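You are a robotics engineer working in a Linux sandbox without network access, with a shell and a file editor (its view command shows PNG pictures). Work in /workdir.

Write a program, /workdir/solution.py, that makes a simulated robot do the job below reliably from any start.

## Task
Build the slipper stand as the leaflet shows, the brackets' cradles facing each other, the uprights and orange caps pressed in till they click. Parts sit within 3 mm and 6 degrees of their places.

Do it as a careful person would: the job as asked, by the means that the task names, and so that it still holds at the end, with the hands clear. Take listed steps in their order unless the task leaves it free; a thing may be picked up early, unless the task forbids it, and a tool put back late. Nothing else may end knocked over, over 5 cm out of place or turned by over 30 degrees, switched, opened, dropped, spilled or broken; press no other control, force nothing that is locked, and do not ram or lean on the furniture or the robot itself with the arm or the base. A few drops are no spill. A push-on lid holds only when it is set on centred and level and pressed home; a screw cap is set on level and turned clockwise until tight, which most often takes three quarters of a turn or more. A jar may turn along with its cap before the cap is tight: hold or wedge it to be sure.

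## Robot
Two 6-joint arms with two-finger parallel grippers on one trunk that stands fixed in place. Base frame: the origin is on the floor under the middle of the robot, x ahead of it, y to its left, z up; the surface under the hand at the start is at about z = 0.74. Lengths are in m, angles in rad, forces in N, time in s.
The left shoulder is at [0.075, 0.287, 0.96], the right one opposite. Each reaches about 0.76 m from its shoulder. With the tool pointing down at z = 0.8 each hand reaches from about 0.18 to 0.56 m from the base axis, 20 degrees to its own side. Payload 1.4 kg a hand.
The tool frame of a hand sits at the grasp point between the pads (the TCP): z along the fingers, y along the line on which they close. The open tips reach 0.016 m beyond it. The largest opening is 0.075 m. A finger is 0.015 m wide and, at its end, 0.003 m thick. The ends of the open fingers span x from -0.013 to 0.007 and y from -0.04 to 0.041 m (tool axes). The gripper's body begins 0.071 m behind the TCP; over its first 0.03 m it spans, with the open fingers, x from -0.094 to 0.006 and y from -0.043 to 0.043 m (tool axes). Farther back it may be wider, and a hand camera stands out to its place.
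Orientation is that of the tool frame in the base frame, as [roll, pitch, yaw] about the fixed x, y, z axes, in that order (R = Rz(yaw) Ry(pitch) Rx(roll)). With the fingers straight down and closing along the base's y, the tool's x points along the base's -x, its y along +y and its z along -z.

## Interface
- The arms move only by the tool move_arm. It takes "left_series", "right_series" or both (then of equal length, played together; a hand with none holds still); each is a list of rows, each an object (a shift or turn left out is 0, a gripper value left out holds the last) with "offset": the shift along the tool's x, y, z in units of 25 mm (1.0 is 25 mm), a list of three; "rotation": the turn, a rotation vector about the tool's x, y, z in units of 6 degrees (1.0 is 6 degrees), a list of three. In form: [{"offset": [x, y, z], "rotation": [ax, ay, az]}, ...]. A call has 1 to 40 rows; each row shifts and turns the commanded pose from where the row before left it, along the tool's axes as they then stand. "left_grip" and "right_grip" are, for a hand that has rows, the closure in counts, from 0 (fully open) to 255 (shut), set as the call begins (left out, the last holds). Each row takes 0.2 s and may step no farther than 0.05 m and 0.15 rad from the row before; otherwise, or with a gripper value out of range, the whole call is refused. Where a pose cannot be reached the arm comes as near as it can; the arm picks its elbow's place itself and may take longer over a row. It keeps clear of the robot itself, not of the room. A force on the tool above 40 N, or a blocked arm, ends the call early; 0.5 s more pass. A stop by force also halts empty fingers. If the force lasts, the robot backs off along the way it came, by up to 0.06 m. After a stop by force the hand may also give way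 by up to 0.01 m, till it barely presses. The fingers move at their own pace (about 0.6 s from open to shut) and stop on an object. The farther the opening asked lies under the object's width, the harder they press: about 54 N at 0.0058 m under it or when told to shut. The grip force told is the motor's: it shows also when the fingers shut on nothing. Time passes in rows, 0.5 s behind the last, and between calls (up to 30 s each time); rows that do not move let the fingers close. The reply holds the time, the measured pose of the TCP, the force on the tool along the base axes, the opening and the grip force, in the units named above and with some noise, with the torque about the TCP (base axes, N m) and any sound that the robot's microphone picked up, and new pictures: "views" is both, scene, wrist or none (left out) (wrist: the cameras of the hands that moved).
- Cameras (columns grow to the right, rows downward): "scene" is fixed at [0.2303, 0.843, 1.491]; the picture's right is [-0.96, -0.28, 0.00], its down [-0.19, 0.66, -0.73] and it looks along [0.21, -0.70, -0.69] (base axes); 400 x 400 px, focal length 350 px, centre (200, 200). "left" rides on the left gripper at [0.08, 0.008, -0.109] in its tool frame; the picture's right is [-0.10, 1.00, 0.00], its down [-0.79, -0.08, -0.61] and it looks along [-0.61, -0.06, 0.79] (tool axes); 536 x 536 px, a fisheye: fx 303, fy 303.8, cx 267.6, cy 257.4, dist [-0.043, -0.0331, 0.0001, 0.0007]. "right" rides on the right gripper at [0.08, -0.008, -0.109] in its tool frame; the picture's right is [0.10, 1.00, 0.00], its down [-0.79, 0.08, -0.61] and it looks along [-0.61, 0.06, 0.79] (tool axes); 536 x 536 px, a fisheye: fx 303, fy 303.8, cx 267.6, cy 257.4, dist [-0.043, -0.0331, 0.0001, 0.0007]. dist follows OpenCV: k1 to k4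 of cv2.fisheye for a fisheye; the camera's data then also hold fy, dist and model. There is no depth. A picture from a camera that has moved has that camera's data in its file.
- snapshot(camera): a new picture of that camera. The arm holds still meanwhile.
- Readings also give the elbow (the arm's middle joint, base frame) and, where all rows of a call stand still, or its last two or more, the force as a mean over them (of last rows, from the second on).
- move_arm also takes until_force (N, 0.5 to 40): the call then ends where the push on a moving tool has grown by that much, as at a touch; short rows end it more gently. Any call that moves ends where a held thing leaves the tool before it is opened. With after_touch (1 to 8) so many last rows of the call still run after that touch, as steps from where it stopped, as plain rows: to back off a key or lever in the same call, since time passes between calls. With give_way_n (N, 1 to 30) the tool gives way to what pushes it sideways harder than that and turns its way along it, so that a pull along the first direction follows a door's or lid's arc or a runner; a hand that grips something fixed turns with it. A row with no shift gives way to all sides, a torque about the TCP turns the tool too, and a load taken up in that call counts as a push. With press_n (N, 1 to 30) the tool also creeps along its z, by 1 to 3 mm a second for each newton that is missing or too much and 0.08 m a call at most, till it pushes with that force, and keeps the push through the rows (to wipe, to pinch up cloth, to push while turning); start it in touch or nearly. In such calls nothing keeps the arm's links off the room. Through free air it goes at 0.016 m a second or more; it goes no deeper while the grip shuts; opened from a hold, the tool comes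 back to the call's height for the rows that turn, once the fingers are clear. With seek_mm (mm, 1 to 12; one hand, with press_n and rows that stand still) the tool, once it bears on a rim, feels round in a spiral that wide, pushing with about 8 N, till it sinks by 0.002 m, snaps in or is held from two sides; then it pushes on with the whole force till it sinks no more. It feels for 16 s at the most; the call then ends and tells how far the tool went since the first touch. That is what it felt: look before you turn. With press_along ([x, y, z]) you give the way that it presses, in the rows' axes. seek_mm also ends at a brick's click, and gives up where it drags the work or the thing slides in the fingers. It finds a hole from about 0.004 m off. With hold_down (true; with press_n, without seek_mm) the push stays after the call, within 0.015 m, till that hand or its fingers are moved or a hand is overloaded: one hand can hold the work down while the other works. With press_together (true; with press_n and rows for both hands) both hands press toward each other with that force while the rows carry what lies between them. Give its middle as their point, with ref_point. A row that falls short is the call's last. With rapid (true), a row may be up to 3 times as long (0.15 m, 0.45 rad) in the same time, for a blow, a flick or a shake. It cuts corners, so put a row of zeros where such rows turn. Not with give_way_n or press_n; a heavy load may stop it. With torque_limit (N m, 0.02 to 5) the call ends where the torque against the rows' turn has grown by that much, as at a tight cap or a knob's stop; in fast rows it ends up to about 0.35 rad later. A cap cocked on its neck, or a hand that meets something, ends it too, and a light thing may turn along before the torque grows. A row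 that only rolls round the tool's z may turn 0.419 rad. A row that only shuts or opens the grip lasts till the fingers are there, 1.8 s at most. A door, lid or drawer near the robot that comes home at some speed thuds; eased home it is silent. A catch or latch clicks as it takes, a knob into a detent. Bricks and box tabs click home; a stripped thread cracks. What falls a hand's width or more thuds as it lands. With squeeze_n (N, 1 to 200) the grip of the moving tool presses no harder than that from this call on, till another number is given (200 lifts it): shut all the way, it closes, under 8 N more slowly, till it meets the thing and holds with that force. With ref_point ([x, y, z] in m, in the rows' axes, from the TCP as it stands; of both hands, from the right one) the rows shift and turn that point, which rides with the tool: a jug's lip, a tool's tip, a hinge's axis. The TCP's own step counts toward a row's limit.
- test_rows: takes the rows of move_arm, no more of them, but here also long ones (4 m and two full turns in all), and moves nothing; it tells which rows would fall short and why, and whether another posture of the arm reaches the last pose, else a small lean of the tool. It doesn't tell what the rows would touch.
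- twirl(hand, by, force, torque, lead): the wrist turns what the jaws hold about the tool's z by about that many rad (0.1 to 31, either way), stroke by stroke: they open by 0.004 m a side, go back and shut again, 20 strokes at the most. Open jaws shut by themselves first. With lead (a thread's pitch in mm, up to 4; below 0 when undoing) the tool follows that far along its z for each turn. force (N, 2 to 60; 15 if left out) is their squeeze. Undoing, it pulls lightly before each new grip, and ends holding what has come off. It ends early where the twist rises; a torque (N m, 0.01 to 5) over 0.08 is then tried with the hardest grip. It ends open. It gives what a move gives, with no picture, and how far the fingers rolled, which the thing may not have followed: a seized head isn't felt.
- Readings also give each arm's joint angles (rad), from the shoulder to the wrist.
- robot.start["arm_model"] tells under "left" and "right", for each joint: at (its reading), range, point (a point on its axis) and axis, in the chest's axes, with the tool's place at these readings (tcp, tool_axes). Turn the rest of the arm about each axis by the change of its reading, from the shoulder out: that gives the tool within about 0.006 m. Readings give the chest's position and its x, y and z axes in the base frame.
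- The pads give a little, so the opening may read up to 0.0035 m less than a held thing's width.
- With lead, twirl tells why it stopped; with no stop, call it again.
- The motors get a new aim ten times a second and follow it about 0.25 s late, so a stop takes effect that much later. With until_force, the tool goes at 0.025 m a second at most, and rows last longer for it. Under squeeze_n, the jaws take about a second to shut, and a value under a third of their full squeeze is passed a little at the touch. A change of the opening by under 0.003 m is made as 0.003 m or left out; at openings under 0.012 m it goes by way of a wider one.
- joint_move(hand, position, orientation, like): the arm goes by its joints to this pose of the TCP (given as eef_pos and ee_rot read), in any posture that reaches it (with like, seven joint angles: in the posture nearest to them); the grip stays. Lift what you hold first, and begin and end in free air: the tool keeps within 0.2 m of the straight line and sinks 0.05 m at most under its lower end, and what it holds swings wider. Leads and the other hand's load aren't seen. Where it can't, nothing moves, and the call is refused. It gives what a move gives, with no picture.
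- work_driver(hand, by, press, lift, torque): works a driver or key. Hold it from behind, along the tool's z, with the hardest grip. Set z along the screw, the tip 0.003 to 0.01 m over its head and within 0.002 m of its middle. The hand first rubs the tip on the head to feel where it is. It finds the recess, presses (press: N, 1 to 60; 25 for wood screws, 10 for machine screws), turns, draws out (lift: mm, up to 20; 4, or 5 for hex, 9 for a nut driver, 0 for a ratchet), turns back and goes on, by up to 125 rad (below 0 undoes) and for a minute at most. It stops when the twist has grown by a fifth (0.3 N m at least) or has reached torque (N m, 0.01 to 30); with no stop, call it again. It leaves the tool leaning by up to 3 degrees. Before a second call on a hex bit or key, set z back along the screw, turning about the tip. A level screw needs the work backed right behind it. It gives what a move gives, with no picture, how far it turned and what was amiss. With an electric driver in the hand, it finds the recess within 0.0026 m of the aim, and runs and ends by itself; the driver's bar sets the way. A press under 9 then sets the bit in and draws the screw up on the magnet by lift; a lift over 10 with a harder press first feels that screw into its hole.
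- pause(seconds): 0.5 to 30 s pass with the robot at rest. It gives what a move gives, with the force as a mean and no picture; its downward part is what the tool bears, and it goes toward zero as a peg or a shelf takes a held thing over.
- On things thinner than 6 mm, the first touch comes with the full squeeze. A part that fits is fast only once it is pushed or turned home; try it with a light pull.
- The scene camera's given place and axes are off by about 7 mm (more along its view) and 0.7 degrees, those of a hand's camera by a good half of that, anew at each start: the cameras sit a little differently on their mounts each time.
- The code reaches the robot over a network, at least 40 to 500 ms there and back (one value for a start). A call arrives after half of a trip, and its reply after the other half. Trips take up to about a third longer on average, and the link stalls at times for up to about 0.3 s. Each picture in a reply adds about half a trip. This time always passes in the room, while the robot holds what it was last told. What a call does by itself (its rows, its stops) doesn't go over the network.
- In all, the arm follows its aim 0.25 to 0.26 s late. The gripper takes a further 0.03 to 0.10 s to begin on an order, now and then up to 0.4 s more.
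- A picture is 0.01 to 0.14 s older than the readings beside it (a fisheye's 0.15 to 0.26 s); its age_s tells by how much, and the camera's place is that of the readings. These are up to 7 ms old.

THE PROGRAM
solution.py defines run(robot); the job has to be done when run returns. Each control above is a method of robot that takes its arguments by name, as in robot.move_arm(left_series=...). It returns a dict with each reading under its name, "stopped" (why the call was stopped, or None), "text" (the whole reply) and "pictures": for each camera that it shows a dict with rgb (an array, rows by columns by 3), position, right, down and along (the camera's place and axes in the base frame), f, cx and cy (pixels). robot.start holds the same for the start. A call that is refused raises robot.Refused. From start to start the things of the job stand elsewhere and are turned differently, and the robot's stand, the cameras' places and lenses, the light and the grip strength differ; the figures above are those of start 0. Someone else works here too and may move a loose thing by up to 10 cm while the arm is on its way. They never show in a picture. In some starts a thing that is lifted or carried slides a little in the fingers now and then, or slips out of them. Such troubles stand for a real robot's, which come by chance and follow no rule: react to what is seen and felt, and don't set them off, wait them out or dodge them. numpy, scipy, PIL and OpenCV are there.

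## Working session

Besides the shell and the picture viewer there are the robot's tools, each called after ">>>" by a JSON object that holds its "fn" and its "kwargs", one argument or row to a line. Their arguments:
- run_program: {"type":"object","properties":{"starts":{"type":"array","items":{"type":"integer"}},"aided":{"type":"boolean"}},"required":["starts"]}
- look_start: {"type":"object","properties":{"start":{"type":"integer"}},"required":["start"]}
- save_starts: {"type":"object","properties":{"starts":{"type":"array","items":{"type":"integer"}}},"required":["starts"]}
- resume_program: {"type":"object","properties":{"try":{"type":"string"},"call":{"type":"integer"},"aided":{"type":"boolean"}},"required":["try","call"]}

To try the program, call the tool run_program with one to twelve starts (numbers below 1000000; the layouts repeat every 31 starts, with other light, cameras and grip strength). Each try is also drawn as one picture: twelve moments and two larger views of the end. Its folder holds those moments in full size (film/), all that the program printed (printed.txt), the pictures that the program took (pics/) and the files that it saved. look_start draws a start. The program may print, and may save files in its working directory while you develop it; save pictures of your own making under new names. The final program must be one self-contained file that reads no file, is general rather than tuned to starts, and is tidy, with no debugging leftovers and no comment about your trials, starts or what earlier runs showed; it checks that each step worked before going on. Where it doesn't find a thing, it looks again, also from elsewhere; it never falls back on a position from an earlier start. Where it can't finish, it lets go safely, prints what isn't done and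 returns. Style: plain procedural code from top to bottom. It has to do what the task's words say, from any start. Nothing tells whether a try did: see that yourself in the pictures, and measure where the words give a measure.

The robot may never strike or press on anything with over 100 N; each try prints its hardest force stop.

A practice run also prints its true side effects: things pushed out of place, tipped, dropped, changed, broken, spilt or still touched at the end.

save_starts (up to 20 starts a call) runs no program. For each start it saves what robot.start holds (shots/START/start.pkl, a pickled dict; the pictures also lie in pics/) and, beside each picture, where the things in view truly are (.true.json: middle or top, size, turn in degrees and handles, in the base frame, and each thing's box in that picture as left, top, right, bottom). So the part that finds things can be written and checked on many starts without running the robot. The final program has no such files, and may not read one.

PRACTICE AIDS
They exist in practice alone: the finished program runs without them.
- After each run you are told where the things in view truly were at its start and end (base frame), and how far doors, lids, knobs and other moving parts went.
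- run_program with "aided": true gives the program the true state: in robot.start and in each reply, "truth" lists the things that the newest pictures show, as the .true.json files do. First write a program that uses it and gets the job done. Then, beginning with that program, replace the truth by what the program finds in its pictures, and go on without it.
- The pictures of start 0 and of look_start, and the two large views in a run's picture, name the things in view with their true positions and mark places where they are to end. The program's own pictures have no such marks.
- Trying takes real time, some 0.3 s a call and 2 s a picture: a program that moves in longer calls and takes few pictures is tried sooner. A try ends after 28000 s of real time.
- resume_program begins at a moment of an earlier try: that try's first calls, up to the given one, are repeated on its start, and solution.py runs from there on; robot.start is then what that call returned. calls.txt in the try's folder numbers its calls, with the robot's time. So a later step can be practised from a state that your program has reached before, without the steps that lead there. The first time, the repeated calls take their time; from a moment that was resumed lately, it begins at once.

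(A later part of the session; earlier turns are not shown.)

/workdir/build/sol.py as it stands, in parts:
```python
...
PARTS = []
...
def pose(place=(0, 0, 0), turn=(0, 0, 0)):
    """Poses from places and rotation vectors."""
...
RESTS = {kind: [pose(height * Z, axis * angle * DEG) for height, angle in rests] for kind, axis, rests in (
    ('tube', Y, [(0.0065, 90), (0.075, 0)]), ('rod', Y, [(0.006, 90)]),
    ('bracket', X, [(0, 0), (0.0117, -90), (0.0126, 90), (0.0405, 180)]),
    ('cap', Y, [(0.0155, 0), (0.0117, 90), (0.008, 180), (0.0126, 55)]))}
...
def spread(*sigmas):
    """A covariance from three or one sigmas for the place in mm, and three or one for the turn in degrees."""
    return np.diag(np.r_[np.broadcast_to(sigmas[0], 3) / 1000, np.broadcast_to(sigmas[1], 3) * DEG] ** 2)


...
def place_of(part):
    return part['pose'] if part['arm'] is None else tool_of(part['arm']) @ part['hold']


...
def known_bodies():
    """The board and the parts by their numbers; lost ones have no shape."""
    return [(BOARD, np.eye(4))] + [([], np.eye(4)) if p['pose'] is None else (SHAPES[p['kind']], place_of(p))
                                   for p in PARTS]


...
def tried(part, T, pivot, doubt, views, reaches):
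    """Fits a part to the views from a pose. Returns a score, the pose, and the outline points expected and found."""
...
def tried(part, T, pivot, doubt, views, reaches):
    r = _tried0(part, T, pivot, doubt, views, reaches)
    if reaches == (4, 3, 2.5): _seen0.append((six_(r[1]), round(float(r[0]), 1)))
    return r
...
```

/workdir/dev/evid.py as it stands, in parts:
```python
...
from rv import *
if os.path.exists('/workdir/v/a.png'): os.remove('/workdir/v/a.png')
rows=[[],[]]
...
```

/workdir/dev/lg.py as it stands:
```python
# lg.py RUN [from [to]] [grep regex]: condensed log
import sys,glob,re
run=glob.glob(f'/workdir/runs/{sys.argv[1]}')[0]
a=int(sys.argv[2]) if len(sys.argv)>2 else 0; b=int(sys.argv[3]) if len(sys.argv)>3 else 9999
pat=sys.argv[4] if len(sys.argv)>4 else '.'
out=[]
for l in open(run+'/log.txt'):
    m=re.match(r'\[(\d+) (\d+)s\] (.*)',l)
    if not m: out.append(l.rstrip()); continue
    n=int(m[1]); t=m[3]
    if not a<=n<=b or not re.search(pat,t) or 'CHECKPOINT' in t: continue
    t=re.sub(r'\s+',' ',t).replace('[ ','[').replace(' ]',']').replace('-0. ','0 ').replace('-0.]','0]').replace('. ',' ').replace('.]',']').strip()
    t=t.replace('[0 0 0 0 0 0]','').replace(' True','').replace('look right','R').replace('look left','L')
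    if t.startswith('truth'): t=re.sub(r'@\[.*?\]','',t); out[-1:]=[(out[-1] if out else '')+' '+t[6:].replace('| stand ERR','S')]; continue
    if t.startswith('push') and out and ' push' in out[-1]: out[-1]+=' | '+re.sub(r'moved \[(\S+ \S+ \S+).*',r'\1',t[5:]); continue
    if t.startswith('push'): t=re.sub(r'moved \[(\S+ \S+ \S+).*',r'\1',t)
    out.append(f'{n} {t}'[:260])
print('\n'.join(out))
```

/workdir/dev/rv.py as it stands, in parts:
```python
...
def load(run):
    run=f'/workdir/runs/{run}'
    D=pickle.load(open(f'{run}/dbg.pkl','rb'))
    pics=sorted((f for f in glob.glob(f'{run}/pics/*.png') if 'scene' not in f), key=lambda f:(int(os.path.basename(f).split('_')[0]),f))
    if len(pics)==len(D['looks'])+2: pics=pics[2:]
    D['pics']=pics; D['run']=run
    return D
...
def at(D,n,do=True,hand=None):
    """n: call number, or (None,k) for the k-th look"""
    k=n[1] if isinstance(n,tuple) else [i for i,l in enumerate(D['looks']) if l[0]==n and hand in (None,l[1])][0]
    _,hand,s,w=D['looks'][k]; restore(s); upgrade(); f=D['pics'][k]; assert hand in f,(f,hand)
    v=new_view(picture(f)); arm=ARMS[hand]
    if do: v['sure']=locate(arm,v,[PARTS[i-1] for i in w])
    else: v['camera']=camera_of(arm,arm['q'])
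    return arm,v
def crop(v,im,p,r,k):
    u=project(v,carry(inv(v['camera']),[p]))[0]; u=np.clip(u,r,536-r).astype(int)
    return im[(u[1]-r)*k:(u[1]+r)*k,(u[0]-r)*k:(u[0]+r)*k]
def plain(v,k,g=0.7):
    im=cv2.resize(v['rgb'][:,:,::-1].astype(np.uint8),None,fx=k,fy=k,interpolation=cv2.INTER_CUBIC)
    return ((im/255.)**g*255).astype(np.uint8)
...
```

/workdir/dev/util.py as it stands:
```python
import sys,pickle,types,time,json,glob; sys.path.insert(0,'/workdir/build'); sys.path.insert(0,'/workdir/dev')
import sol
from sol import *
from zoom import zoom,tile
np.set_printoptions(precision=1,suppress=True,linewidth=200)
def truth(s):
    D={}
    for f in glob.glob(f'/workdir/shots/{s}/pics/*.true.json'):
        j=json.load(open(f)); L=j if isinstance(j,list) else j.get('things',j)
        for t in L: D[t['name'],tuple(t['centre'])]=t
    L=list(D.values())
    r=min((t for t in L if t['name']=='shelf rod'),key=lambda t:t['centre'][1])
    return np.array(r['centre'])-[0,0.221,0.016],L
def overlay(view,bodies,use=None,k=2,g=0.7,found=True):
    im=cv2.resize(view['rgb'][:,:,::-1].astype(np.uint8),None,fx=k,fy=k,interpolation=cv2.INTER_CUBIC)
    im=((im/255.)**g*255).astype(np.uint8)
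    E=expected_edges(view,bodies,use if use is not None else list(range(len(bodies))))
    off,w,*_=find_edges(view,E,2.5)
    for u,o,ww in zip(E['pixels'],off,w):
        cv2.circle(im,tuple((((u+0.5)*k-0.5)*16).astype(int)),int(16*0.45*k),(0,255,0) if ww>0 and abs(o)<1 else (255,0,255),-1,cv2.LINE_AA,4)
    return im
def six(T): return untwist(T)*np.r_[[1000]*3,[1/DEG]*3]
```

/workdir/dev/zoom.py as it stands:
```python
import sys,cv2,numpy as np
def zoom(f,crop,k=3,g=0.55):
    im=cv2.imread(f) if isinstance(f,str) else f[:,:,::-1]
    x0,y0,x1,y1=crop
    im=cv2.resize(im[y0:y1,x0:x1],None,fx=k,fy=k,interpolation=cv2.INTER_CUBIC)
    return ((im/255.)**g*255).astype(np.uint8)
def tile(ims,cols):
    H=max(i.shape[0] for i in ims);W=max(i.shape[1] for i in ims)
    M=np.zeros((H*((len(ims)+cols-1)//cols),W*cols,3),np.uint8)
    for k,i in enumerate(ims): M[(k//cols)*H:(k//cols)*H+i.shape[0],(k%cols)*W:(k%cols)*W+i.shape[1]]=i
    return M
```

```bash
cd /workdir/dev && cat > capz.py <<'E'
# capz.py RUN x y z(mm) r n n n : raw zoomed crops round a board point
from rv import *
if os.path.exists('/workdir/v/a.png'): os.remove('/workdir/v/a.png')
D=load(sys.argv[1]); ims=[]; P=None
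for a in sys.argv[2:]:
    if ',' in a: P=np.array([float(x) for x in a.split(',')])/1000; continue
    arm,v=at(D,int(a)); p=arm['held']; c=place_of(p)[:3,3] if p else P
    im=crop(v,plain(v,4),c,40,4).copy(); cv2.putText(im,a,(4,18),0,0.6,(0,255,0),2); ims.append(im)
while len(ims)%5: ims.append(0*ims[0])
cv2.imwrite('/workdir/v/a.png',np.vstack([np.hstack(ims[i:i+5]) for i in range(0,len(ims),5)]))
E
python lg.py 023_start1020 0 622 '^look|INSPECT cap14|PICK_OUT' | grep -B2 'cap14' | grep -o '^[0-9]* [RL] ' | tr '\n' ' '; python capz.py 023_start1020 16,-372,10 444 446 590 592 596 600 624 626 628 630 637 642 -66,-149,205 662 685 687
```

```text
16 R  18 R  444 R  446 R  590 R  592 R  594 R  596 R  598 R  600 R  602 R  605 R  607 R  609 R  611 R  614 R  616 R  618 R  620 R  622 R  
```

View /workdir/v/a.png

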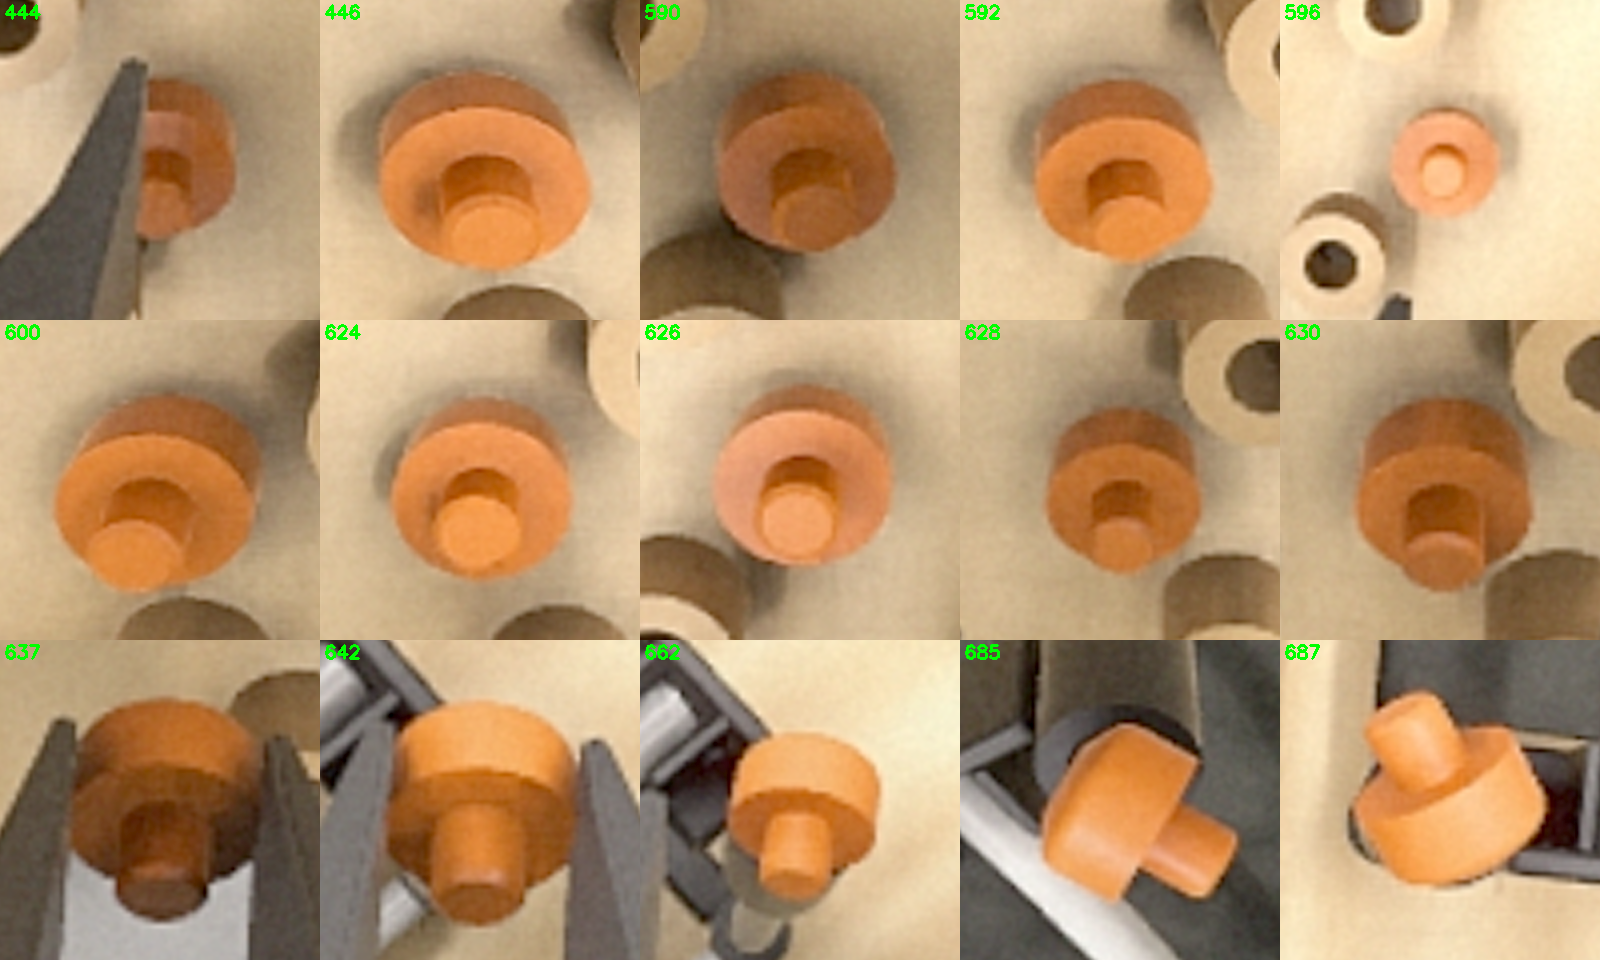

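```bash
cd /workdir && cat src/3_sight.py; sed -n 1,60p src/2_shapes.py; cat dev/ident.py; cd dev; python lg.py 023_start1020 16 16 PICK_OUT | cut -c1-400; grep -m1 PICK_OUT ../runs/023_start1020/log.txt
```

```text
# ---------------------------------------------------------------- sight

def new_view(picture):
    axes = np.c_[picture['right'], picture['down'], picture['along']]
    return dict(rgb=picture['rgb'].astype(np.float32), dist=picture.get('dist'),
                focal=np.array([picture['f'], picture.get('fy', picture['f'])]),
                centre=np.array([picture['cx'], picture['cy']]), hand=[],
                level=np.percentile(tones(picture['rgb'][::8, ::8])[0], 80),
                camera=pose(picture['position'], Rotation.from_matrix(axes).as_rotvec()))


def bulge(view, angle):
    return 1 + np.polyval(np.r_[view['dist'][::-1], 0], np.minimum(angle, 1.25) ** 2)


def project(view, points):
    """Pixels of points in the camera's frame."""
    if view['dist'] is None:
        return view['centre'] + view['focal'] * points[..., :2] / np.maximum(points[..., 2:], 1e-3)
    off = norm(points[..., :2], axis=-1, keepdims=True) + 1e-12
    angle = np.arctan2(off, points[..., 2:])
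    return view['centre'] + view['focal'] * points[..., :2] * angle * bulge(view, angle) / off


def rays(view, pixels):
    flat = (pixels - view['centre']) / view['focal']
    angle = seen = norm(flat, axis=-1, keepdims=True)
    for _ in range(6):
        angle = seen / bulge(view, angle)
    return np.concatenate([np.sin(angle) * unit(flat), np.cos(angle)], -1)


def in_picture(view, pixels, margin=5):
    inside = ((pixels > margin) & (pixels < np.array(view['rgb'].shape[1::-1]) - 1 - margin)).all(-1)
    return inside & (norm(pixels - view['centre'], axis=-1) < 0.955 * view['focal'][0] - margin)


def sample(image, pixels):
    flat = pixels.reshape(-1, 2).astype(np.float32)
    padded = np.vstack([flat, np.zeros((4096 - len(flat) % 4096, 2), np.float32)]).reshape(-1, 4096, 2)
    values = cv2.remap(image, padded, None, cv2.INTER_LINEAR, borderMode=cv2.BORDER_REPLICATE)
    return values.reshape((-1,) + image.shape[2:])[:len(flat)].reshape(pixels.shape[:-1] + image.shape[2:])


def faces(s, T):
    """The stuff of a solid's faces."""
    return np.where((s['stuff'] == PLASTIC) & (s['planes'][:, :3] @ T[2, :3] > 0.45), LIT, s['stuff'])


def cast(bodies, eye, ways):
    """How far rays from the eye get, and the stuff and the number of the body that they meet."""
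    depth, stuff, which = np.full(len(ways), 9.0), np.zeros(len(ways), int), np.full(len(ways), -1)
    for k, (shape, T) in enumerate(bodies):
        origin, local = (eye - T[:3, 3]) @ T[:3, :3], ways @ T[:3, :3]
        for s in shape:
            to = s['middle'] - origin
            gap = to @ to - s['radius'] ** 2
            near = np.flatnonzero(local @ to > (np.sqrt(gap) if gap > 0 else -9))
            height = s['planes'][:, :3] @ origin + s['planes'][:, 3]
            front = height > 0
            if len(near) and front.any():
                closing = -local[near] @ s['planes'][:, :3].T
                enter = height[front] / np.maximum(closing[:, front], 1e-9)
                leave = (height[~front] / np.minimum(closing[:, ~front], -1e-9)).min(1, initial=9)
                face, enter = enter.argmax(1), enter.max(1)
                hit = (enter < leave) & (enter < depth[near])
                depth[near[hit]], stuff[near[hit]], which[near[hit]] = enter[hit], faces(s, T)[front][face[hit]], k
    return depth, stuff, which


def outline(shape, T, eye, spacing):
    """Rows of place, outward direction, stuff and steepness, spaced by an angle along the outlines the eye sees."""
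    origin, rows = (eye - T[:3, 3]) @ T[:3, :3], [np.zeros((0, 8))]
    for s in shape:
        seen = faces(s, T) * (s['planes'][:, :3] @ origin + s['planes'][:, 3] > 0)
        edges = s['edges'][seen[s['edges'][:, 2]] != seen[s['edges'][:, 3]]]
        if not s['outlined'] or not len(edges):
            continue
        a, b = s['corners'][edges[:, 0]] - origin, s['corners'][edges[:, 1]] - origin
        span = np.r_[0, np.cumsum(norm(unit(a) - unit(b), axis=1))]
        along = np.interp(np.arange(spacing / 2, span[-1], spacing), span, np.arange(len(span)))
        e, share = along.astype(int), along[:, None] % 1
        share = share * norm(a[e], axis=1)[:, None] / (
            share * norm(a[e], axis=1)[:, None] + (1 - share) * norm(b[e], axis=1)[:, None])
        out = unit(np.cross(a, b))
        out *= np.sign(out @ (origin - s['middle']))[:, None]
        rows.append(np.c_[carry(T, origin + a[e] + share * (b - a)[e]), out[e] @ T[:3, :3].T,
                          np.full(len(e), s['stuff']), np.abs(unit(b - a)[e] @ T[2, :3])])
    return np.vstack(rows)


def expected_edges(view, bodies, use):
    """The visible outline points of the bodies numbered in use at which the stuff changes."""
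    eye, to_camera = view['camera'][:3, 3], inv(view['camera'])
    rows = [outline(*bodies[k], eye, 4 / view['focal'][0]) for k in use]
    rows = np.c_[np.vstack(rows), np.repeat(use, [len(r) for r in rows])]
    rows = rows[in_picture(view, project(view, carry(to_camera, rows[:, :3])))]
    way = unit(rows[:, :3] - eye)
    probes = [unit(way + step / view['focal'][0] * rows[:, 3:6]) for step in (0.5, 3, -0.5, -2)]
    depth, stuff, which = (a.reshape(4, -1) for a in cast(bodies, eye, np.vstack(probes)))
    far, crease = norm(rows[:, :3] - eye, axis=1), (stuff >= PLASTIC).all(0)
    plain = np.minimum(stuff, PLASTIC)
    stuff = np.where(crease, np.where(stuff == LIT, PLASTIC, HOLE), plain)
    dim = np.isin(stuff[0], BLACK + (HOLE,)) & np.isin(stuff[2], BLACK) | (stuff[0] == HAND) & (stuff[2] != ORANGE)
    keep = ((depth[0] > far - 0.003) & (depth[2] > far - 0.012) & (which[2] == rows[:, 8]) & (plain[2] == rows[:, 6])
            & (stuff[0] == stuff[1]) & (stuff[2] == stuff[3]) & (stuff[0] != stuff[2]) & (crease | ~dim))
    keep, pixels = np.flatnonzero(keep), project(view, carry(to_camera, rows[:, :3]))
    keep = np.delete(keep, KDTree(pixels[keep]).query_pairs(2.2, output_type='ndarray')[:, 1])
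    points, out, way, pixels = rows[keep, :3], rows[keep, 3:6], way[keep], pixels[keep]
    along, across = (project(view, carry(to_camera, points + 1e-5 * d)) - pixels for d in (np.cross(way, out), out))
    normal = unit(along[:, ::-1] * (1, -1))
    gain = (across * normal).sum(1)[:, None] / 1e-5
    return dict(points=points, pixels=pixels, normal=normal * np.sign(gain), slope=out * np.abs(gain),
                body=which[2, keep], inner=stuff[2, keep], outer=stuff[0, keep], steep=rows[keep, 7] > 0.7,
                crease=crease[keep])


def tones(rgb):
    """Log brightness, warmth (wood) and redness (the caps)."""
    total = rgb.sum(-1) + 40
    return np.log(total), (rgb[..., 0] - rgb[..., 2]) / total, (rgb[..., 0] - rgb[..., 1]) / total


def find_edges(view, edges, reach):
    """For each expected point the outward offset in pixels of an edge of the right kind, its weight, how much
    brighter its outside is, and how surely there had to be one: nothing dark shows against a dark ground, upright
    metal is dull, lying metal as white as the leaflet or as grey as the table, and creases depend on the light."""
    steps = np.arange(-reach - 3, reach + 3.01, 0.5)
    lines = edges['pixels'][:, None] + steps[:, None] * edges['normal'][:, None]
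    beside = edges['normal'][:, None, ::-1] * (1, -1)
    colour = sum(sample(view['rgb'], lines + k * beside) for k in (-1, 0, 1)) / 3
    sides = edges['inner'][:, None], edges['outer'][:, None]
    orange, hole, dark, wood, metal = ([np.isin(s, kinds) for s in sides]
                                       for kinds in (ORANGE, HOLE, BLACK, (WOOD, PEG), METAL))
    total = colour.sum(2, keepdims=True) + 40
    tint = colour / total * total.mean(1, keepdims=True) * 2 + 0.13 * total
    signal = np.where((metal[0] & wood[1])[..., None], tint, colour)
    rise = norm(signal[:, 4:] + signal[:, 3:-1] - signal[:, 1:-3] - signal[:, :-4], axis=2)[:, 3:-3] / 3
    inside, outside, steps = tones(colour[:, :-10]), tones(colour[:, 10:]), steps[5:-5]
    light, warm, red = (b - a for a, b in zip(inside, outside))
    on_wood = np.maximum(warm / 0.06, np.minimum(light / 0.5, outside[1] / 0.08) * metal[0])
    dull = metal[0] & dark[1] & edges['steep'][:, None]
    grey = metal[0] & (sides[1] == TABLE) & ~edges['steep'][:, None]
    kind = np.select(orange + hole + [dull, grey] + dark + [wood[0] & wood[1]] + wood,
                     [-red / 0.08, red / 0.08, light / 0.4, -light / 0.4, np.maximum(-light / 0.6, light / 1.2),
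                      np.abs(light) / 0.15, light / 0.6, -light / 0.6, 1.5 * np.abs(light), -warm / 0.06, on_wood],
                     np.abs(light) / 0.4)
    weight = np.clip(kind, 0, 1) * np.minimum(1, rise / (0.01 * np.exp(np.maximum(inside[0], outside[0])) + 2))
    peak = np.zeros(rise.shape, bool)
    peak[:, 1:-1] = (rise[:, 1:-1] >= rise[:, :-2]) & (rise[:, 1:-1] > rise[:, 2:])
    strongest = (rise * (weight > 0.3)).max(1, keepdims=True) + 1e-6
    score = weight * peak * np.sqrt(np.minimum(rise / strongest, 1)) * np.exp(-0.5 * (steps / reach) ** 2)
    row, k = np.arange(len(score)), np.clip(score.argmax(1), 1, len(steps) - 2)
    curve = np.minimum(rise[row, k - 1] - 2 * rise[row, k] + rise[row, k + 1], -1e-6)
    offset = steps[k] + 0.25 * np.clip((rise[row, k - 1] - rise[row, k + 1]) / curve, -1, 1)
    dusky = np.isin(edges['outer'], (TABLE, UNKNOWN)) & (outside[0][:, len(steps) // 2 + 2] < view['level'] - 0.9)
    faint = dark[0][:, 0] & dusky | dull[:, 0] | metal[0][:, 0] & (edges['outer'] == UNKNOWN)
    due = np.where(edges['crease'] | grey[:, 0], 0.5, ~faint)
    return offset, weight[row, k] * (score[row, k] > 0.25), np.tanh(light[row, k]), due


def shifted(pivot, six):
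    return pivot @ twist(six) @ inv(pivot)


def fit(views, bodies, use, groups, reaches):
    """Moves groups of bodies till the outlines of the bodies in use lie on the pictures' edges.

    A group is its members' numbers, a pivot and the covariance of a twist about that; later groups ride on
    earlier ones. Bright areas may look larger than they are, and bare metal thicker or thinner. Returns the
    twists, the first one's new covariance, and for each body how many outline points were expected and found."""
    size = 6 * len(groups)
    shift = np.zeros(size + len(groups) + 1)
    prior = block_diag(*[inv(doubt) for _, _, doubt in groups], np.eye(len(groups)) / 0.0003 ** 2, 4)
    for reach in reaches:
        moved, twists, rows = list(bodies), shift[:size].reshape(-1, 6), []
        for (members, pivot, _), six in list(zip(groups, twists))[::-1]:
            moved = [(s, shifted(pivot, six) @ T if k in members else T) for k, (s, T) in enumerate(moved)]
        for view in views:
            edges = expected_edges(view, moved + view['hand'], use)
            rows.append((edges['points'], edges['slope'], edges['body'], edges['inner'],
                         *find_edges(view, edges, reach)))
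        points, slopes, body, stuff, offset, weight, glare, due = (np.concatenate(column) for column in zip(*rows))
        columns, swells = [], []
        for (members, pivot, _), six in zip(groups, twists):
            slope = slopes @ pivot[:3, :3] * np.isin(body, members)[:, None]
            columns += [slope, np.cross(carry(inv(pivot), points) - six[:3], slope)]
            swells.append(norm(slope, axis=1) * (stuff == METAL))
        J = np.column_stack(columns + swells + [glare])
        wanted = offset + J[:, :size] @ shift[:size]
        for width in reach / np.array([1, 2, 3, 4, 4]):
            w = 0.25 * weight / (1 + ((wanted - J @ shift) / max(width, 0.7)) ** 2) ** 2
            information = J.T @ (w[:, None] * J) + prior
            shift = np.linalg.solve(information, J.T @ (w * wanted))
    found = (np.abs(wanted - J @ shift) < 1) & (weight > 0)
    return (shift[:size].reshape(-1, 6), inv(information)[:6, :6],
            np.bincount(body, np.maximum(due, found), len(bodies)), np.bincount(body, found, len(bodies)))


def spread(*sigmas):
    """A covariance from three or one sigmas for the place in mm, and three or one for the turn in degrees."""
    return np.diag(np.r_[np.broadcast_to(sigmas[0], 3) / 1000, np.broadcast_to(sigmas[1], 3) * DEG] ** 2)


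def likeness(view, hidden):
    """Pictures of how dark and how wooden each pixel looks, weighted by, and with, a third that is 0 where hidden."""
    light, warm, _ = tones(view['rgb'])
    level = np.exp(light - np.percentile(light[~hidden], 80))
    dark, wood = np.clip((0.55 - level) / 0.25, 0, 1), np.clip(warm / 0.1, 0, 1) * np.clip((level - 0.3) / 0.25, 0, 1)
    return (np.dstack([dark, wood, np.ones_like(dark)]) * ~hidden[..., None]).astype(np.float32)


def agreement(image, pixels, stuff):
    """For each set of pixels, the correlation of a likeness picture with the stuff expected there."""
    values = sample(image, pixels)
    weight = values[..., 2:] * ((pixels > 0) & (pixels < image.shape[0] - 1)).all(-1, keepdims=True)
    total = weight.sum(1, keepdims=True) + 1e-6
    seen = values[..., :2] / np.maximum(values[..., 2:], 1e-3)
    wanted = np.c_[np.isin(stuff, BLACK), np.isin(stuff, (WOOD, PEG, ORANGE))]
    a, b = (v - (v * weight).sum(1, keepdims=True) / total for v in (seen, wanted))
    return ((a * b * weight).sum(1) / np.sqrt((a * a * weight).sum(1) * (b * b * weight).sum(1) + 25)).mean(1)


# ---------------------------------------------------------------- shapes

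# What things are made of. The brackets' plastic is LIT where it faces up.
UNKNOWN, DARK, WOOD, TABLE, METAL, ORANGE, PEG, HAND, CLOTH, HOLE, PLASTIC, LIT = range(12)
BLACK = (DARK, HAND, CLOTH, PLASTIC, LIT)
STAND_X, HALF_DEPTH, HALF_WIDTH = 0.03, 0.095, 0.15
SOCKET_TOP, CLOTH_TOP, TABLE_TOP = 0.0465, 0.0363, -0.012
CRADLES = np.array([0.063, 0.021, -0.021, -0.063])
HOLDERS = grid([0.035, 0.115], [-0.345, -0.405])
CUPS = grid([-0.125], [-0.225, -0.285, -0.345, -0.405])
FORKS = 0.221 + 0.055 * np.arange(4)


def solid(corners, stuff, outlined=True):
    """A convex body: its corners, its face planes and its edges with the two faces that meet there."""
    corners = np.asarray(corners, float)
    hull = ConvexHull(corners)
    planes, face = np.unique(np.round(hull.equations, 6) + 0.0, axis=0, return_inverse=True)
    face = face.ravel()
    edges = [(tri[k - 1], tri[k - 2], face[i], face[beside[k]])
             for i, (tri, beside) in enumerate(zip(hull.simplices, hull.neighbors))
             for k in range(3) if face[i] < face[beside[k]]]
    middle = (corners.min(0) + corners.max(0)) / 2
    return dict(corners=corners, planes=planes, edges=np.array(edges), middle=middle,
                radius=norm(corners - middle, axis=1).max(), stuff=stuff, outlined=outlined)


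def box(xs, ys, zs, stuff, outlined=True):
    return solid(grid(xs, ys, zs), stuff, outlined)


def lathe(profile, stuff, at=np.eye(4), sides=16):
    """A body of revolution about z, from (radius, z) pairs."""
    angle = np.arange(sides) * 2 * np.pi / sides
    ring = np.c_[np.cos(angle), np.sin(angle), 0 * angle] * (1 + (np.pi / sides) ** 2 / 6)
    return solid(carry(at, np.vstack([r * ring + z * Z for r, z in profile])), stuff)


def cylinder(radius, z0, z1, stuff, at=np.eye(4)):
    return lathe([(radius, z0), (radius, z1)], stuff, at)


def hollow(radius, bore, z0, z1, stuff, x, y):
    """An upright sleeve with the mouth of its bore on top."""
    at = pose((x, y, 0))
    return [cylinder(radius, z0, z1, stuff, at), cylinder(bore, z1 - 0.002, z1 + 0.00002, HOLE, at)]


def board_shape():
    """The board, the table, the parts' holders and the leaflet."""
    shape = [box((-0.1695, 0.1695), (-0.44, 0.44), (TABLE_TOP, 0), WOOD),
             box((-0.21, 0.25), (-0.58, 0.54), (-0.04, TABLE_TOP), TABLE, False)]
    for x, y in HOLDERS:
        shape += hollow(0.0116, 0.0062, 0, 0.0195, PEG, x, y)
    for x, y in CUPS:
        shape += hollow(0.0086, 0.0057, 0, 0.011, PEG, x, y)
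    shape += [box((x - 0.004, x + 0.004), (y + d - 0.002, y + d + 0.002), (0, 0.018), PEG, False)
              for x, y, d in grid((-0.1, 0.1), FORKS, (-0.0085, 0.0085))]
    shape += [box((x - 0.004, x + 0.004), (y - 0.007, y + 0.007), (0, 0.01), PEG, False)
              for x, y in grid((-0.1, 0.1), FORKS)]


DEBUG = []
def six_(T): return np.r_[T[:3, 3] * 1000, T[:3, 2] * 10, T[:3, 1] * 10].round().astype(int).tolist()
_identify0, _tried0, _seen0 = identify, tried, []
def tried(part, T, pivot, doubt, views, reaches):
    r = _tried0(part, T, pivot, doubt, views, reaches)
    if reaches == (4, 3, 2.5): _seen0.append((six_(r[1]), round(float(r[0]), 1)))
    return r
def identify(part, line, views):
    _seen0.clear(); r = _identify0(part, line, views)
    DEBUG.append(sorted(_seen0, key=lambda r: -r[1]) or [(six_(line), 0)])
    return r

[18 62s] PICK_OUT 3 cpu 11 bracket10 [35, -215, 0, 0, 0, 10, 0, 10, 0]; bracket11 [35, -275, 0, 0, 0, 10, 0, -10, 0]; cap12 [-11, -317, 15, 0, 0, 10, 0, 10, 0]; cap13 [-53, -428, 15, 0, 0, 10, 0, 10, 0]; cap14 [0, -431, 16, 0, 0, 10, 0, 10, 0]; cap15 None;
```

```bash
cd /workdir/dev && cat > t2.py <<'E'
from rv import *
D=load('023_start1020'); ims=[]
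for g in ((444,446),(590,592),(598,600),(624,626)):
    views=[at(D,n)[1] for n in g]
    part=PARTS[13]; part['pose']=None
    T0=pose((0.016,-0.3725,0))@RESTS['cap'][2]
    for doubt,reach in((spread((3,3,0.5),(0.5,0.5,0.01)),(8,4,3)),(spread((3,3,3),(5,5,0.01)),(8,4,3,3,2.5))):
        s,T,c=tried(part,T0,pose(T0[:3,3]),doubt,views,reach); print(g,round(s,1),(T[:3,3]*1000).round(1),(T[:3,2]*57).round(1),c)
    s,T,c=tried(part,T0,pose(T0[:3,3]),spread((3,3,0.5),(0.5,0.5,0.01)),views,(8,4,3))
    part['pose']=T
    for v in views:
        B=known_bodies(); im=overlay(v,B+v['hand'],[14],5); ims.append(crop(v,im,T[:3,3],38,5))
cv2.imwrite('/workdir/v/a.png',np.vstack([np.hstack(ims[:4]),np.hstack(ims[4:])]))
E
python t2.py
```

```text
(444, 446) 9.0 [  16.6 -374.2    8.1] [  0.  -0. -57.] (np.float64(51.0), np.float64(37.0))
(444, 446) 17.2 [  16.1 -373.2   10.1] [ -0.2  -0.1 -57. ] (np.float64(47.0), np.float64(43.0))
(590, 592) -6.8 [  15.9 -372.7    8.2] [ -0.  -0. -57.] (np.float64(65.0), np.float64(29.0))
(590, 592) 19.3 [  15.9 -372.8   10.4] [ -0.6   0.5 -57. ] (np.float64(63.0), np.float64(54.0))
(598, 600) 4.1 [  16.4 -374.5    8.1] [  0.  -0. -57.] (np.float64(67.0), np.float64(41.0))
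(598, 600) 15.6 [  16.1 -373.1   10.2] [ -0.2   0.3 -57. ] (np.float64(68.0), np.float64(53.0))
(624, 626) 3.1 [  16.1 -372.2    8.2] [  0.   0. -57.] (np.float64(67.0), np.float64(40.0))
(624, 626) 24.7 [  16.  -373.1   10.2] [ -0.6   0.2 -57. ] (np.float64(66.0), np.float64(61.0))
```

View /workdir/v/a.png

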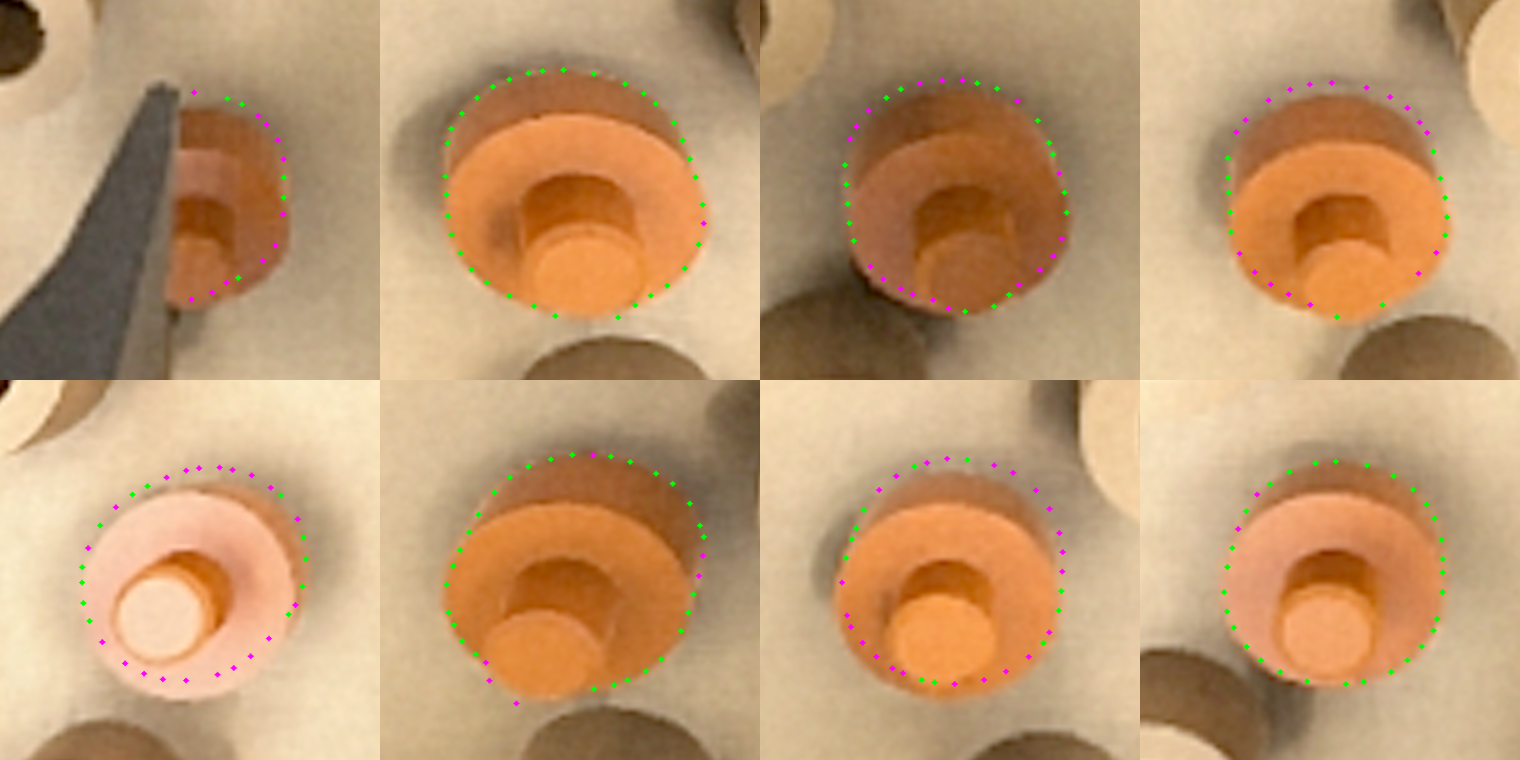

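```bash
cd /workdir/dev && python - <<'E'
from util import *
b,L=truth(28)
for t in L:
    if 'cap' in t['name']: print({k:v for k,v in t.items() if k!='box'})
E
for r in 022_start1004 022_start1010 022_start1012 022_start1002 022_start1011; do python lg.py $r 0 9999 'lower|PRESS_HOME|MOVED' | grep -B2 PRESS_HOME | grep -o 'MOVED [a-z]*\|end \[[^]]*\]' | tr '\n' ' '; echo; done
cat > t3.py <<'E'
from rv import *
D=load('023_start1020'); ims=[]
for n in (685,687,690):
    arm,v=at(D,n); 
    if n==685: P=np.array([-0.066,-0.149,0.208])
    ims.append(crop(v,plain(v,7),P,36,7))
cv2.imwrite('/workdir/v/a.png',np.hstack(ims))
E
python t3.py
```

```text
{'name': 'corner cap', 'centre': [0.395, -0.215, 0.768], 'size': [0.024, 0.024, 0.024], 'yaw': -90.0, 'tilt': 0, 'foot_top_z': [0.756, 0.78]}
{'name': 'corner cap', 'centre': [0.467, -0.418, 0.764], 'size': [0.024, 0.024, 0.024], 'yaw': 23.0, 'tilt': 0, 'foot_top_z': [0.752, 0.776]}
{'name': 'corner cap', 'centre': [0.52, -0.421, 0.764], 'size': [0.024, 0.024, 0.024], 'yaw': 84.0, 'tilt': 0, 'foot_top_z': [0.752, 0.776]}
{'name': 'corner cap', 'centre': [0.509, -0.307, 0.764], 'size': [0.024, 0.024, 0.024], 'yaw': -29.0, 'tilt': 0, 'foot_top_z': [0.752, 0.776]}
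MOVED tube end [-0.9 0.4 -6 0.4 0 -0.2] 
MOVED tube end [-4.4 -1.2 -6.1 0 1 0.3] end [-0.9 -0.4 -6.6 0 -0.4 0.2] MOVED cap end [-0.3 -0.9 -7.7 0 -0.1 0.3] MOVED cap end [-2.6 -0.8 -6.6 -0.1 0.5 -0.1] 
MOVED tube end [1 0.5 -5.6 0.2 -0.4 -0.6] 
MOVED cap end [0.2 -1.6 -7.6 0.2 0.2 -0.4] 
MOVED cap end [0.4 0.2 -7.1 0.3 0.4 -0.1] 
```

View /workdir/v/a.png

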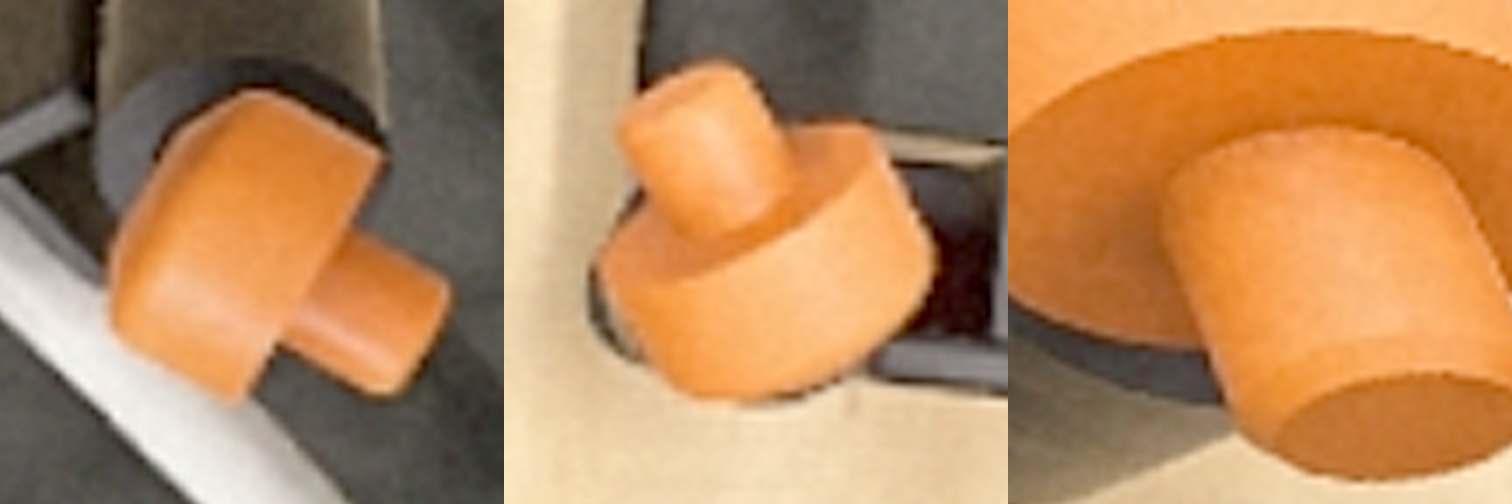

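```bash
cd /workdir/dev && python - <<'E'
import glob,re,ast
for f in sorted(glob.glob('/workdir/runs/01[5-9]*/log.txt')+glob.glob('/workdir/runs/02*/log.txt')):
    for l in open(f):
        m=re.match(r'\[(\d+) \d+s\] INSPECT (cap\d+) (\[.*\)\])(.*)',l)
        if m:
            r=ast.literal_eval(m[3])
            if r[0][0][5]!=10 and r[0][1]>0: print(f.split('/')[-2],m[1],m[2],[(a[:3],a[5],s) for a,s in r[:3]],re.sub(r'\s+',' ',m[4])[:60])
E
cat drop.py
```

```text
016_start0 645 cap15 [([-76, -245, 8], -10, 8.7), ([-78, -244, 13], 6, 6.9), ([-77, -244, 13], 6, 0)]  ERR[ 0.7 -0.2 0.1]@[ -77 -245 12] y58.0 t180
016_start0 723 cap14 [([-144, -296, 8], -10, 16.4), ([-142, -296, 13], 6, 3.9), ([-144, -296, 13], 6, 1.8)]  ERR[-0.5 -0.1 0. ]@[-143 -296 12] y-152.0 t180
017_start26 500 cap14 [([36, -513, 1], 6, 15.4), ([38, -515, -4], -10, 3.4), ([36, -513, 1], 6, 1.9)]  ERR[ 0.2 -1.4 -0.5]@[ 36 -515 -1] y-164.0 t55
018_start14 463 cap15 [([-66, -515, 1], 6, 11.6)]  ERR[ 0.6 -1.6 -0.3]@[ -67 -516 -1] y-82.0 t55
018_start14 611 cap14 [([-114, -369, 12], 0, 10.0), ([-114, -369, 12], 0, 8.5), ([-115, -369, 13], 6, 4.8)]  ERR[-1. -0.5 -0.3]@[-114 -372 12] y-11.0 t93
018_start18 667 cap13 [([-145, -315, 12], 0, 14.6)]  ERR[ 0.1 0.1 -0.3]@[-143 -312 12] y149.0 t93
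018_start22 679 cap15 [([-147, -395, 8], -10, 13.9), ([-147, -395, 15], 10, 5.6), ([-146, -395, 13], 6, 4.5)]  ERR[ 0.2 -0.8 -0.1]@[-147 -394 12] y-124.0 t180
018_start29 652 cap12 [([-99, -269, 12], 0, 13.8), ([-99, -269, 12], 0, 13.8), ([-100, -268, 12], 0, 0.8)]  ERR[ 0.4 -1.2 -0.3]@[ -98 -271 12] y29.0 t93
018_start29 656 cap12 [([-99, -269, 12], 0, 9.6), ([-99, -269, 12], 0, 9.1)]  ERR[ 0.4 -1. -0.2]@[ -98 -271 12] y29.0 t93
018_start29 660 cap12 [([-100, -268, 12], 0, 20.3), ([-100, -268, 12], 0, 19.9), ([-100, -270, 13], 6, 6.8)]  ERR[ 0. -0.4 -0.2]@[ -98 -271 12] y29.0 t93
018_start29 664 cap12 [([-99, -268, 12], 0, 19.1), ([-99, -268, 12], 0, 17.1), ([-99, -269, 13], 6, 6.2)]  ERR[ 0.3 -0.6 -0.1]@[ -98 -271 12] y29.0 t93
018_start29 668 cap12 [([-99, -268, 12], 0, 19.5), ([-99, -269, 13], 6, 0.7)]  ERR[ 0.2 -0.7 -0.2]@[ -98 -271 12] y29.0 t93
018_start29 673 cap12 [([-99, -268, 12], 0, 19.5), ([-99, -268, 12], 0, 18.0), ([-99, -268, 13], 6, 11.2)]  ERR[ 0.5 -0.5 -0.1]@[ -98 -271 12] y29.0 t93
018_start29 678 cap12 [([-99, -268, 12], 0, 20.5), ([-99, -268, 13], 6, 9.7)]  ERR[ 0.6 -0.5 -0.1]@[ -98 -271 12] y29.0 t93
018_start29 682 cap12 [([-100, -269, 12], 0, 8.9), ([-98, -269, 8], -10, 3.4), ([-100, -268, 12], 0, 1.3)]  ERR[-0.1 -1.4 -0.2]@[ -98 -271 12] y29.0 t93
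018_start29 686 cap12 [([-99, -268, 12], 0, 13.0)]  ERR[ 0.2 -0.8 -0.2]@[ -98 -271 12] y29.0 t93
018_start29 690 cap12 [([-99, -268, 12], 0, 17.5), ([-99, -268, 12], 0, 17.0), ([-99, -269, 13], 6, 6.2)]  ERR[ 0.2 -0.8 -0.1]@[ -98 -271 12] y29.0 t93
018_start29 695 cap12 [([-99, -268, 12], 0, 20.8), ([-99, -268, 12], 0, 16.9), ([-99, -269, 13], 6, 5.7)]  ERR[ 0.4 -0.5 -0.1]@[ -98 -271 12] y29.0 t93
018_start29 700 cap12 [([-99, -269, 12], 0, 16.5), ([-99, -269, 12], 0, 16.0), ([-98, -270, 8], -10, 1.2)]  ERR[ 0.3 -1.1 -0.3]@[ -98 -271 12] y29.0 t93
018_start30 680 cap15 [([-116, -381, 12], 0, 10.8)]  ERR[-0.6 -0.9 -0. ]@[-112 -382 12] y47.0 t93
018_start30 684 cap15 [([-115, -381, 12], 0, 14.7)]  ERR[-0.5 -1.3 -0.2]@[-112 -382 12] y47.0 t93
018_start30 696 cap15 [([-115, -381, 12], 0, 15.5), ([-114, -382, 13], 6, -3.2)]  ERR[-0.5 -1.2 -0.1]@[-112 -382 12] y47.0 t93
018_start30 700 cap15 [([-116, -381, 12], 0, 12.7)]  ERR[-0.6 -1.1 -0. ]@[-112 -382 12] y47.0 t93
018_start30 704 cap15 [([-115, -380, 12], 0, 9.9)]  ERR[-0.4 -0.5 -0.1]@[-112 -382 12] y47.0 t93
018_start30 708 cap15 [([-115, -381, 12], 0, 25.0), ([-114, -382, 13], 6, 5.3), ([-112, -384, 8], -10, -2.1)]  ERR[-0.3 -1.3 -0.1]@[-112 -382 12] y47.0 t93
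018_start30 712 cap15 [([-115, -380, 12], 0, 14.2)]  ERR[-0.5 -0.6 -0.1]@[-112 -382 12] y47.0 t93
018_start30 716 cap15 [([-115, -380, 12], 0, 8.0)]  ERR[-0.4 -0.7 -0.2]@[-112 -382 12] y47.0 t93
018_start30 728 cap15 [([-115, -381, 12], 0, 20.0)]  ERR[-0.2 -0.8 -0.2]@[-112 -382 12] y47.0 t93
018_start30 740 cap15 [([-115, -380, 12], 0, 13.0)]  ERR[-0.1 -0.4 -0.4]@[-112 -382 12] y47.0 t93
018_start30 744 cap15 [([-115, -381, 12], 0, 19.7)]  ERR[-0.4 -1. -0.1]@[-112 -382 12] y47.0 t93
018_start9 639 cap14 [([-139, -251, 12], 0, 9.7), ([-139, -251, 13], 6, 7.7), ([-139, -251, 13], 6, 7.7)]  ERR[ 0.3 -1.4 -0.3]@[-138 -253 12] y21.0 t93
020_start14 513 cap15 [([-67, -516, 1], 6, 9.1), ([-64, -517, -4], -10, 8.1), ([-67, -516, 1], 6, 4.1)]  ERR[ 0. -3.2 -0.5]@[ -67 -516 -1] y-82.0 t55
020_start14 598 cap14 [([-114, -370, 12], 0, 14.2), ([-114, -369, 13], 6, 1.8)]  ERR[-1.1 -1.5 -0.3]@[-114 -372 12] y-11.0 t93
020_start15 609 cap13 [([9, -334, 12], 0, 6.9), ([10, -333, 13], 6, 1.4)]  ERR[ 0.9 -0.3 -0.2]@[ 11 -332 12] y120.0 t93
020_start23 684 cap15 [([69, -354, 12], 0, 13.2), ([69, -354, 12], 0, 13.2), ([69, -355, 13], 6, 1.7)]  ERR[-0.3 -0.7 -0.2]@[ 68 -357 12] y151.0 t93
021_start3 507 cap13 [([-11, -290, 13], 6, 9.2)]  ERR[-0.3 -1. -0.5]@[ -11 -292 11] y15.0 t55
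021_start3 602 cap12 [([-10, -258, 12], 0, 15.5), ([-10, -258, 12], 0, 14.2), ([-11, -259, 13], 6, 1.8)]  ERR[-0.3 -0.3 -0.3]@[ -11 -261 12] y-15.0 t93
021_start30 570 cap15 [([-115, -380, 12], 0, 11.9)]  ERR[-0.5 -0.8 -0.2]@[-112 -382 12] y47.0 t93
022_start1001 601 cap13 [([-140, -249, 12], 0, 6.4), ([-140, -250, 13], 6, 6.1), ([-140, -249, 12], 0, 5.9)]  
022_start1001 634 cap13 [([-63, -381, 12], 0, 14.4), ([-64, -380, 12], 0, 4.7)]  
022_start1006 571 cap15 [([-66, -514, 1], 6, 17.7), ([-66, -514, 1], 6, 9.8), ([-66, -514, 1], 6, 6.2)]  
022_start1006 643 cap14 [([-115, -370, 12], 0, 12.4)]  
022_start1006 701 cap12 [([-5, -393, 12], 0, 15.1)]  
022_start1010 757 cap13 [([-145, -315, 12], 0, 14.1), ([-145, -316, 12], 0, 2.6)]  
023_start1014 665 cap15 [([-146, -395, 8], -10, 9.9)]  
023_start1018 494 cap14 [([37, -513, 1], 6, 13.6), ([37, -513, 1], 6, 3.4), ([35, -512, 3], 10, 2.4)]  
023_start1020 626 cap14 [([16, -372, 12], 6, 7.8), ([16, -372, 8], -10, 4.1), ([16, -374, 13], 6, 1.7)]  
023_start1022 556 cap15 [([-66, -390, 13], 6, 12.5), ([-68, -391, 15], 10, 3.3), ([-66, -390, 13], 6, 1.8)]  
023_start1022 591 cap14 [([-116, -381, 12], 0, 18.4), ([-114, -382, 13], 6, -1.4)]  
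DROPS = {(0.2303, 0.843, 1.491): None, (-0.2309, -0.9624, 1.3908): None, (-0.1419, -1.0002, 2.2058): None, (0.0465, -0.7193, 1.1264): ('tube', 2), (0.2568, -0.7606, 1.6157): None, (0.2281, -0.5755, 1.6133): None, (0.1906, -0.2937, 1.8669): None, (0.1043, -0.7269, 1.9447): ('rod', 2), (0.0764, 0.8232, 1.4254): None, (-0.2672, 0.5935, 1.3829): None, (0.0456, 0.8109, 2.0085): ('tube', 1), (0.1714, -0.708, 1.0774): None, (-0.2907, -1.2623, 1.8903): None, (0.3215, -0.6327, 1.7257): None, (-0.2289, 0.9911, 2.1144): None, (-0.1774, -1.2783, 2.013): None, (0.107, 0.2514, 1.8019): None, (-0.0965, -0.6091, 1.9612): ('tube', 4), (-0.0254, 0.9845, 2.2239): None, (0.2068, -0.5166, 1.6476): ('rod', 3), (0.0078, -0.9705, 1.6522): ('bracket', 1), (-0.0852, -0.7084, 1.8505): ('rod', 1), (0.0563, -0.5147, 1.7027): None, (-0.0681, 0.792, 1.8079): None, (0.0861, 0.6154, 1.6047): ('tube', 3), (0.095, 0.8469, 1.3835): None, (0.1939, 0.9754, 1.7869): None, (-0.0316, 0.9223, 1.2236): None, (0.2629, -0.682, 1.6612): None, (-0.0154, 0.5806, 1.6892): None, (-0.135, 0.5604, 1.9166): None}
@wrap('put')
def _put_drop(old, arm, part, seat):
    here = np.array(arm['robot'].start['pictures']['scene']['position'])
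    plan = DROPS[min(DROPS, key=lambda k: norm(here - k))]
    DBG.setdefault('puts', []).append(part['kind'])
    if plan and plan[0] == part['kind'] and DBG['puts'].count(plan[0]) == plan[1]:
        glide(arm, pose((-0.015, 0.01, 0.02)) @ tool_of(arm)); send(arm, [arm['aim']] * 6, 0.04)
        glide(arm, raised(tool_of(arm), 0.1)); send(arm, [arm['aim']] * 4, 0); say('TEST DROP', name(part)); DBG['limit'] += 300
        return is_held(arm)
    return old(arm, part, seat)
```

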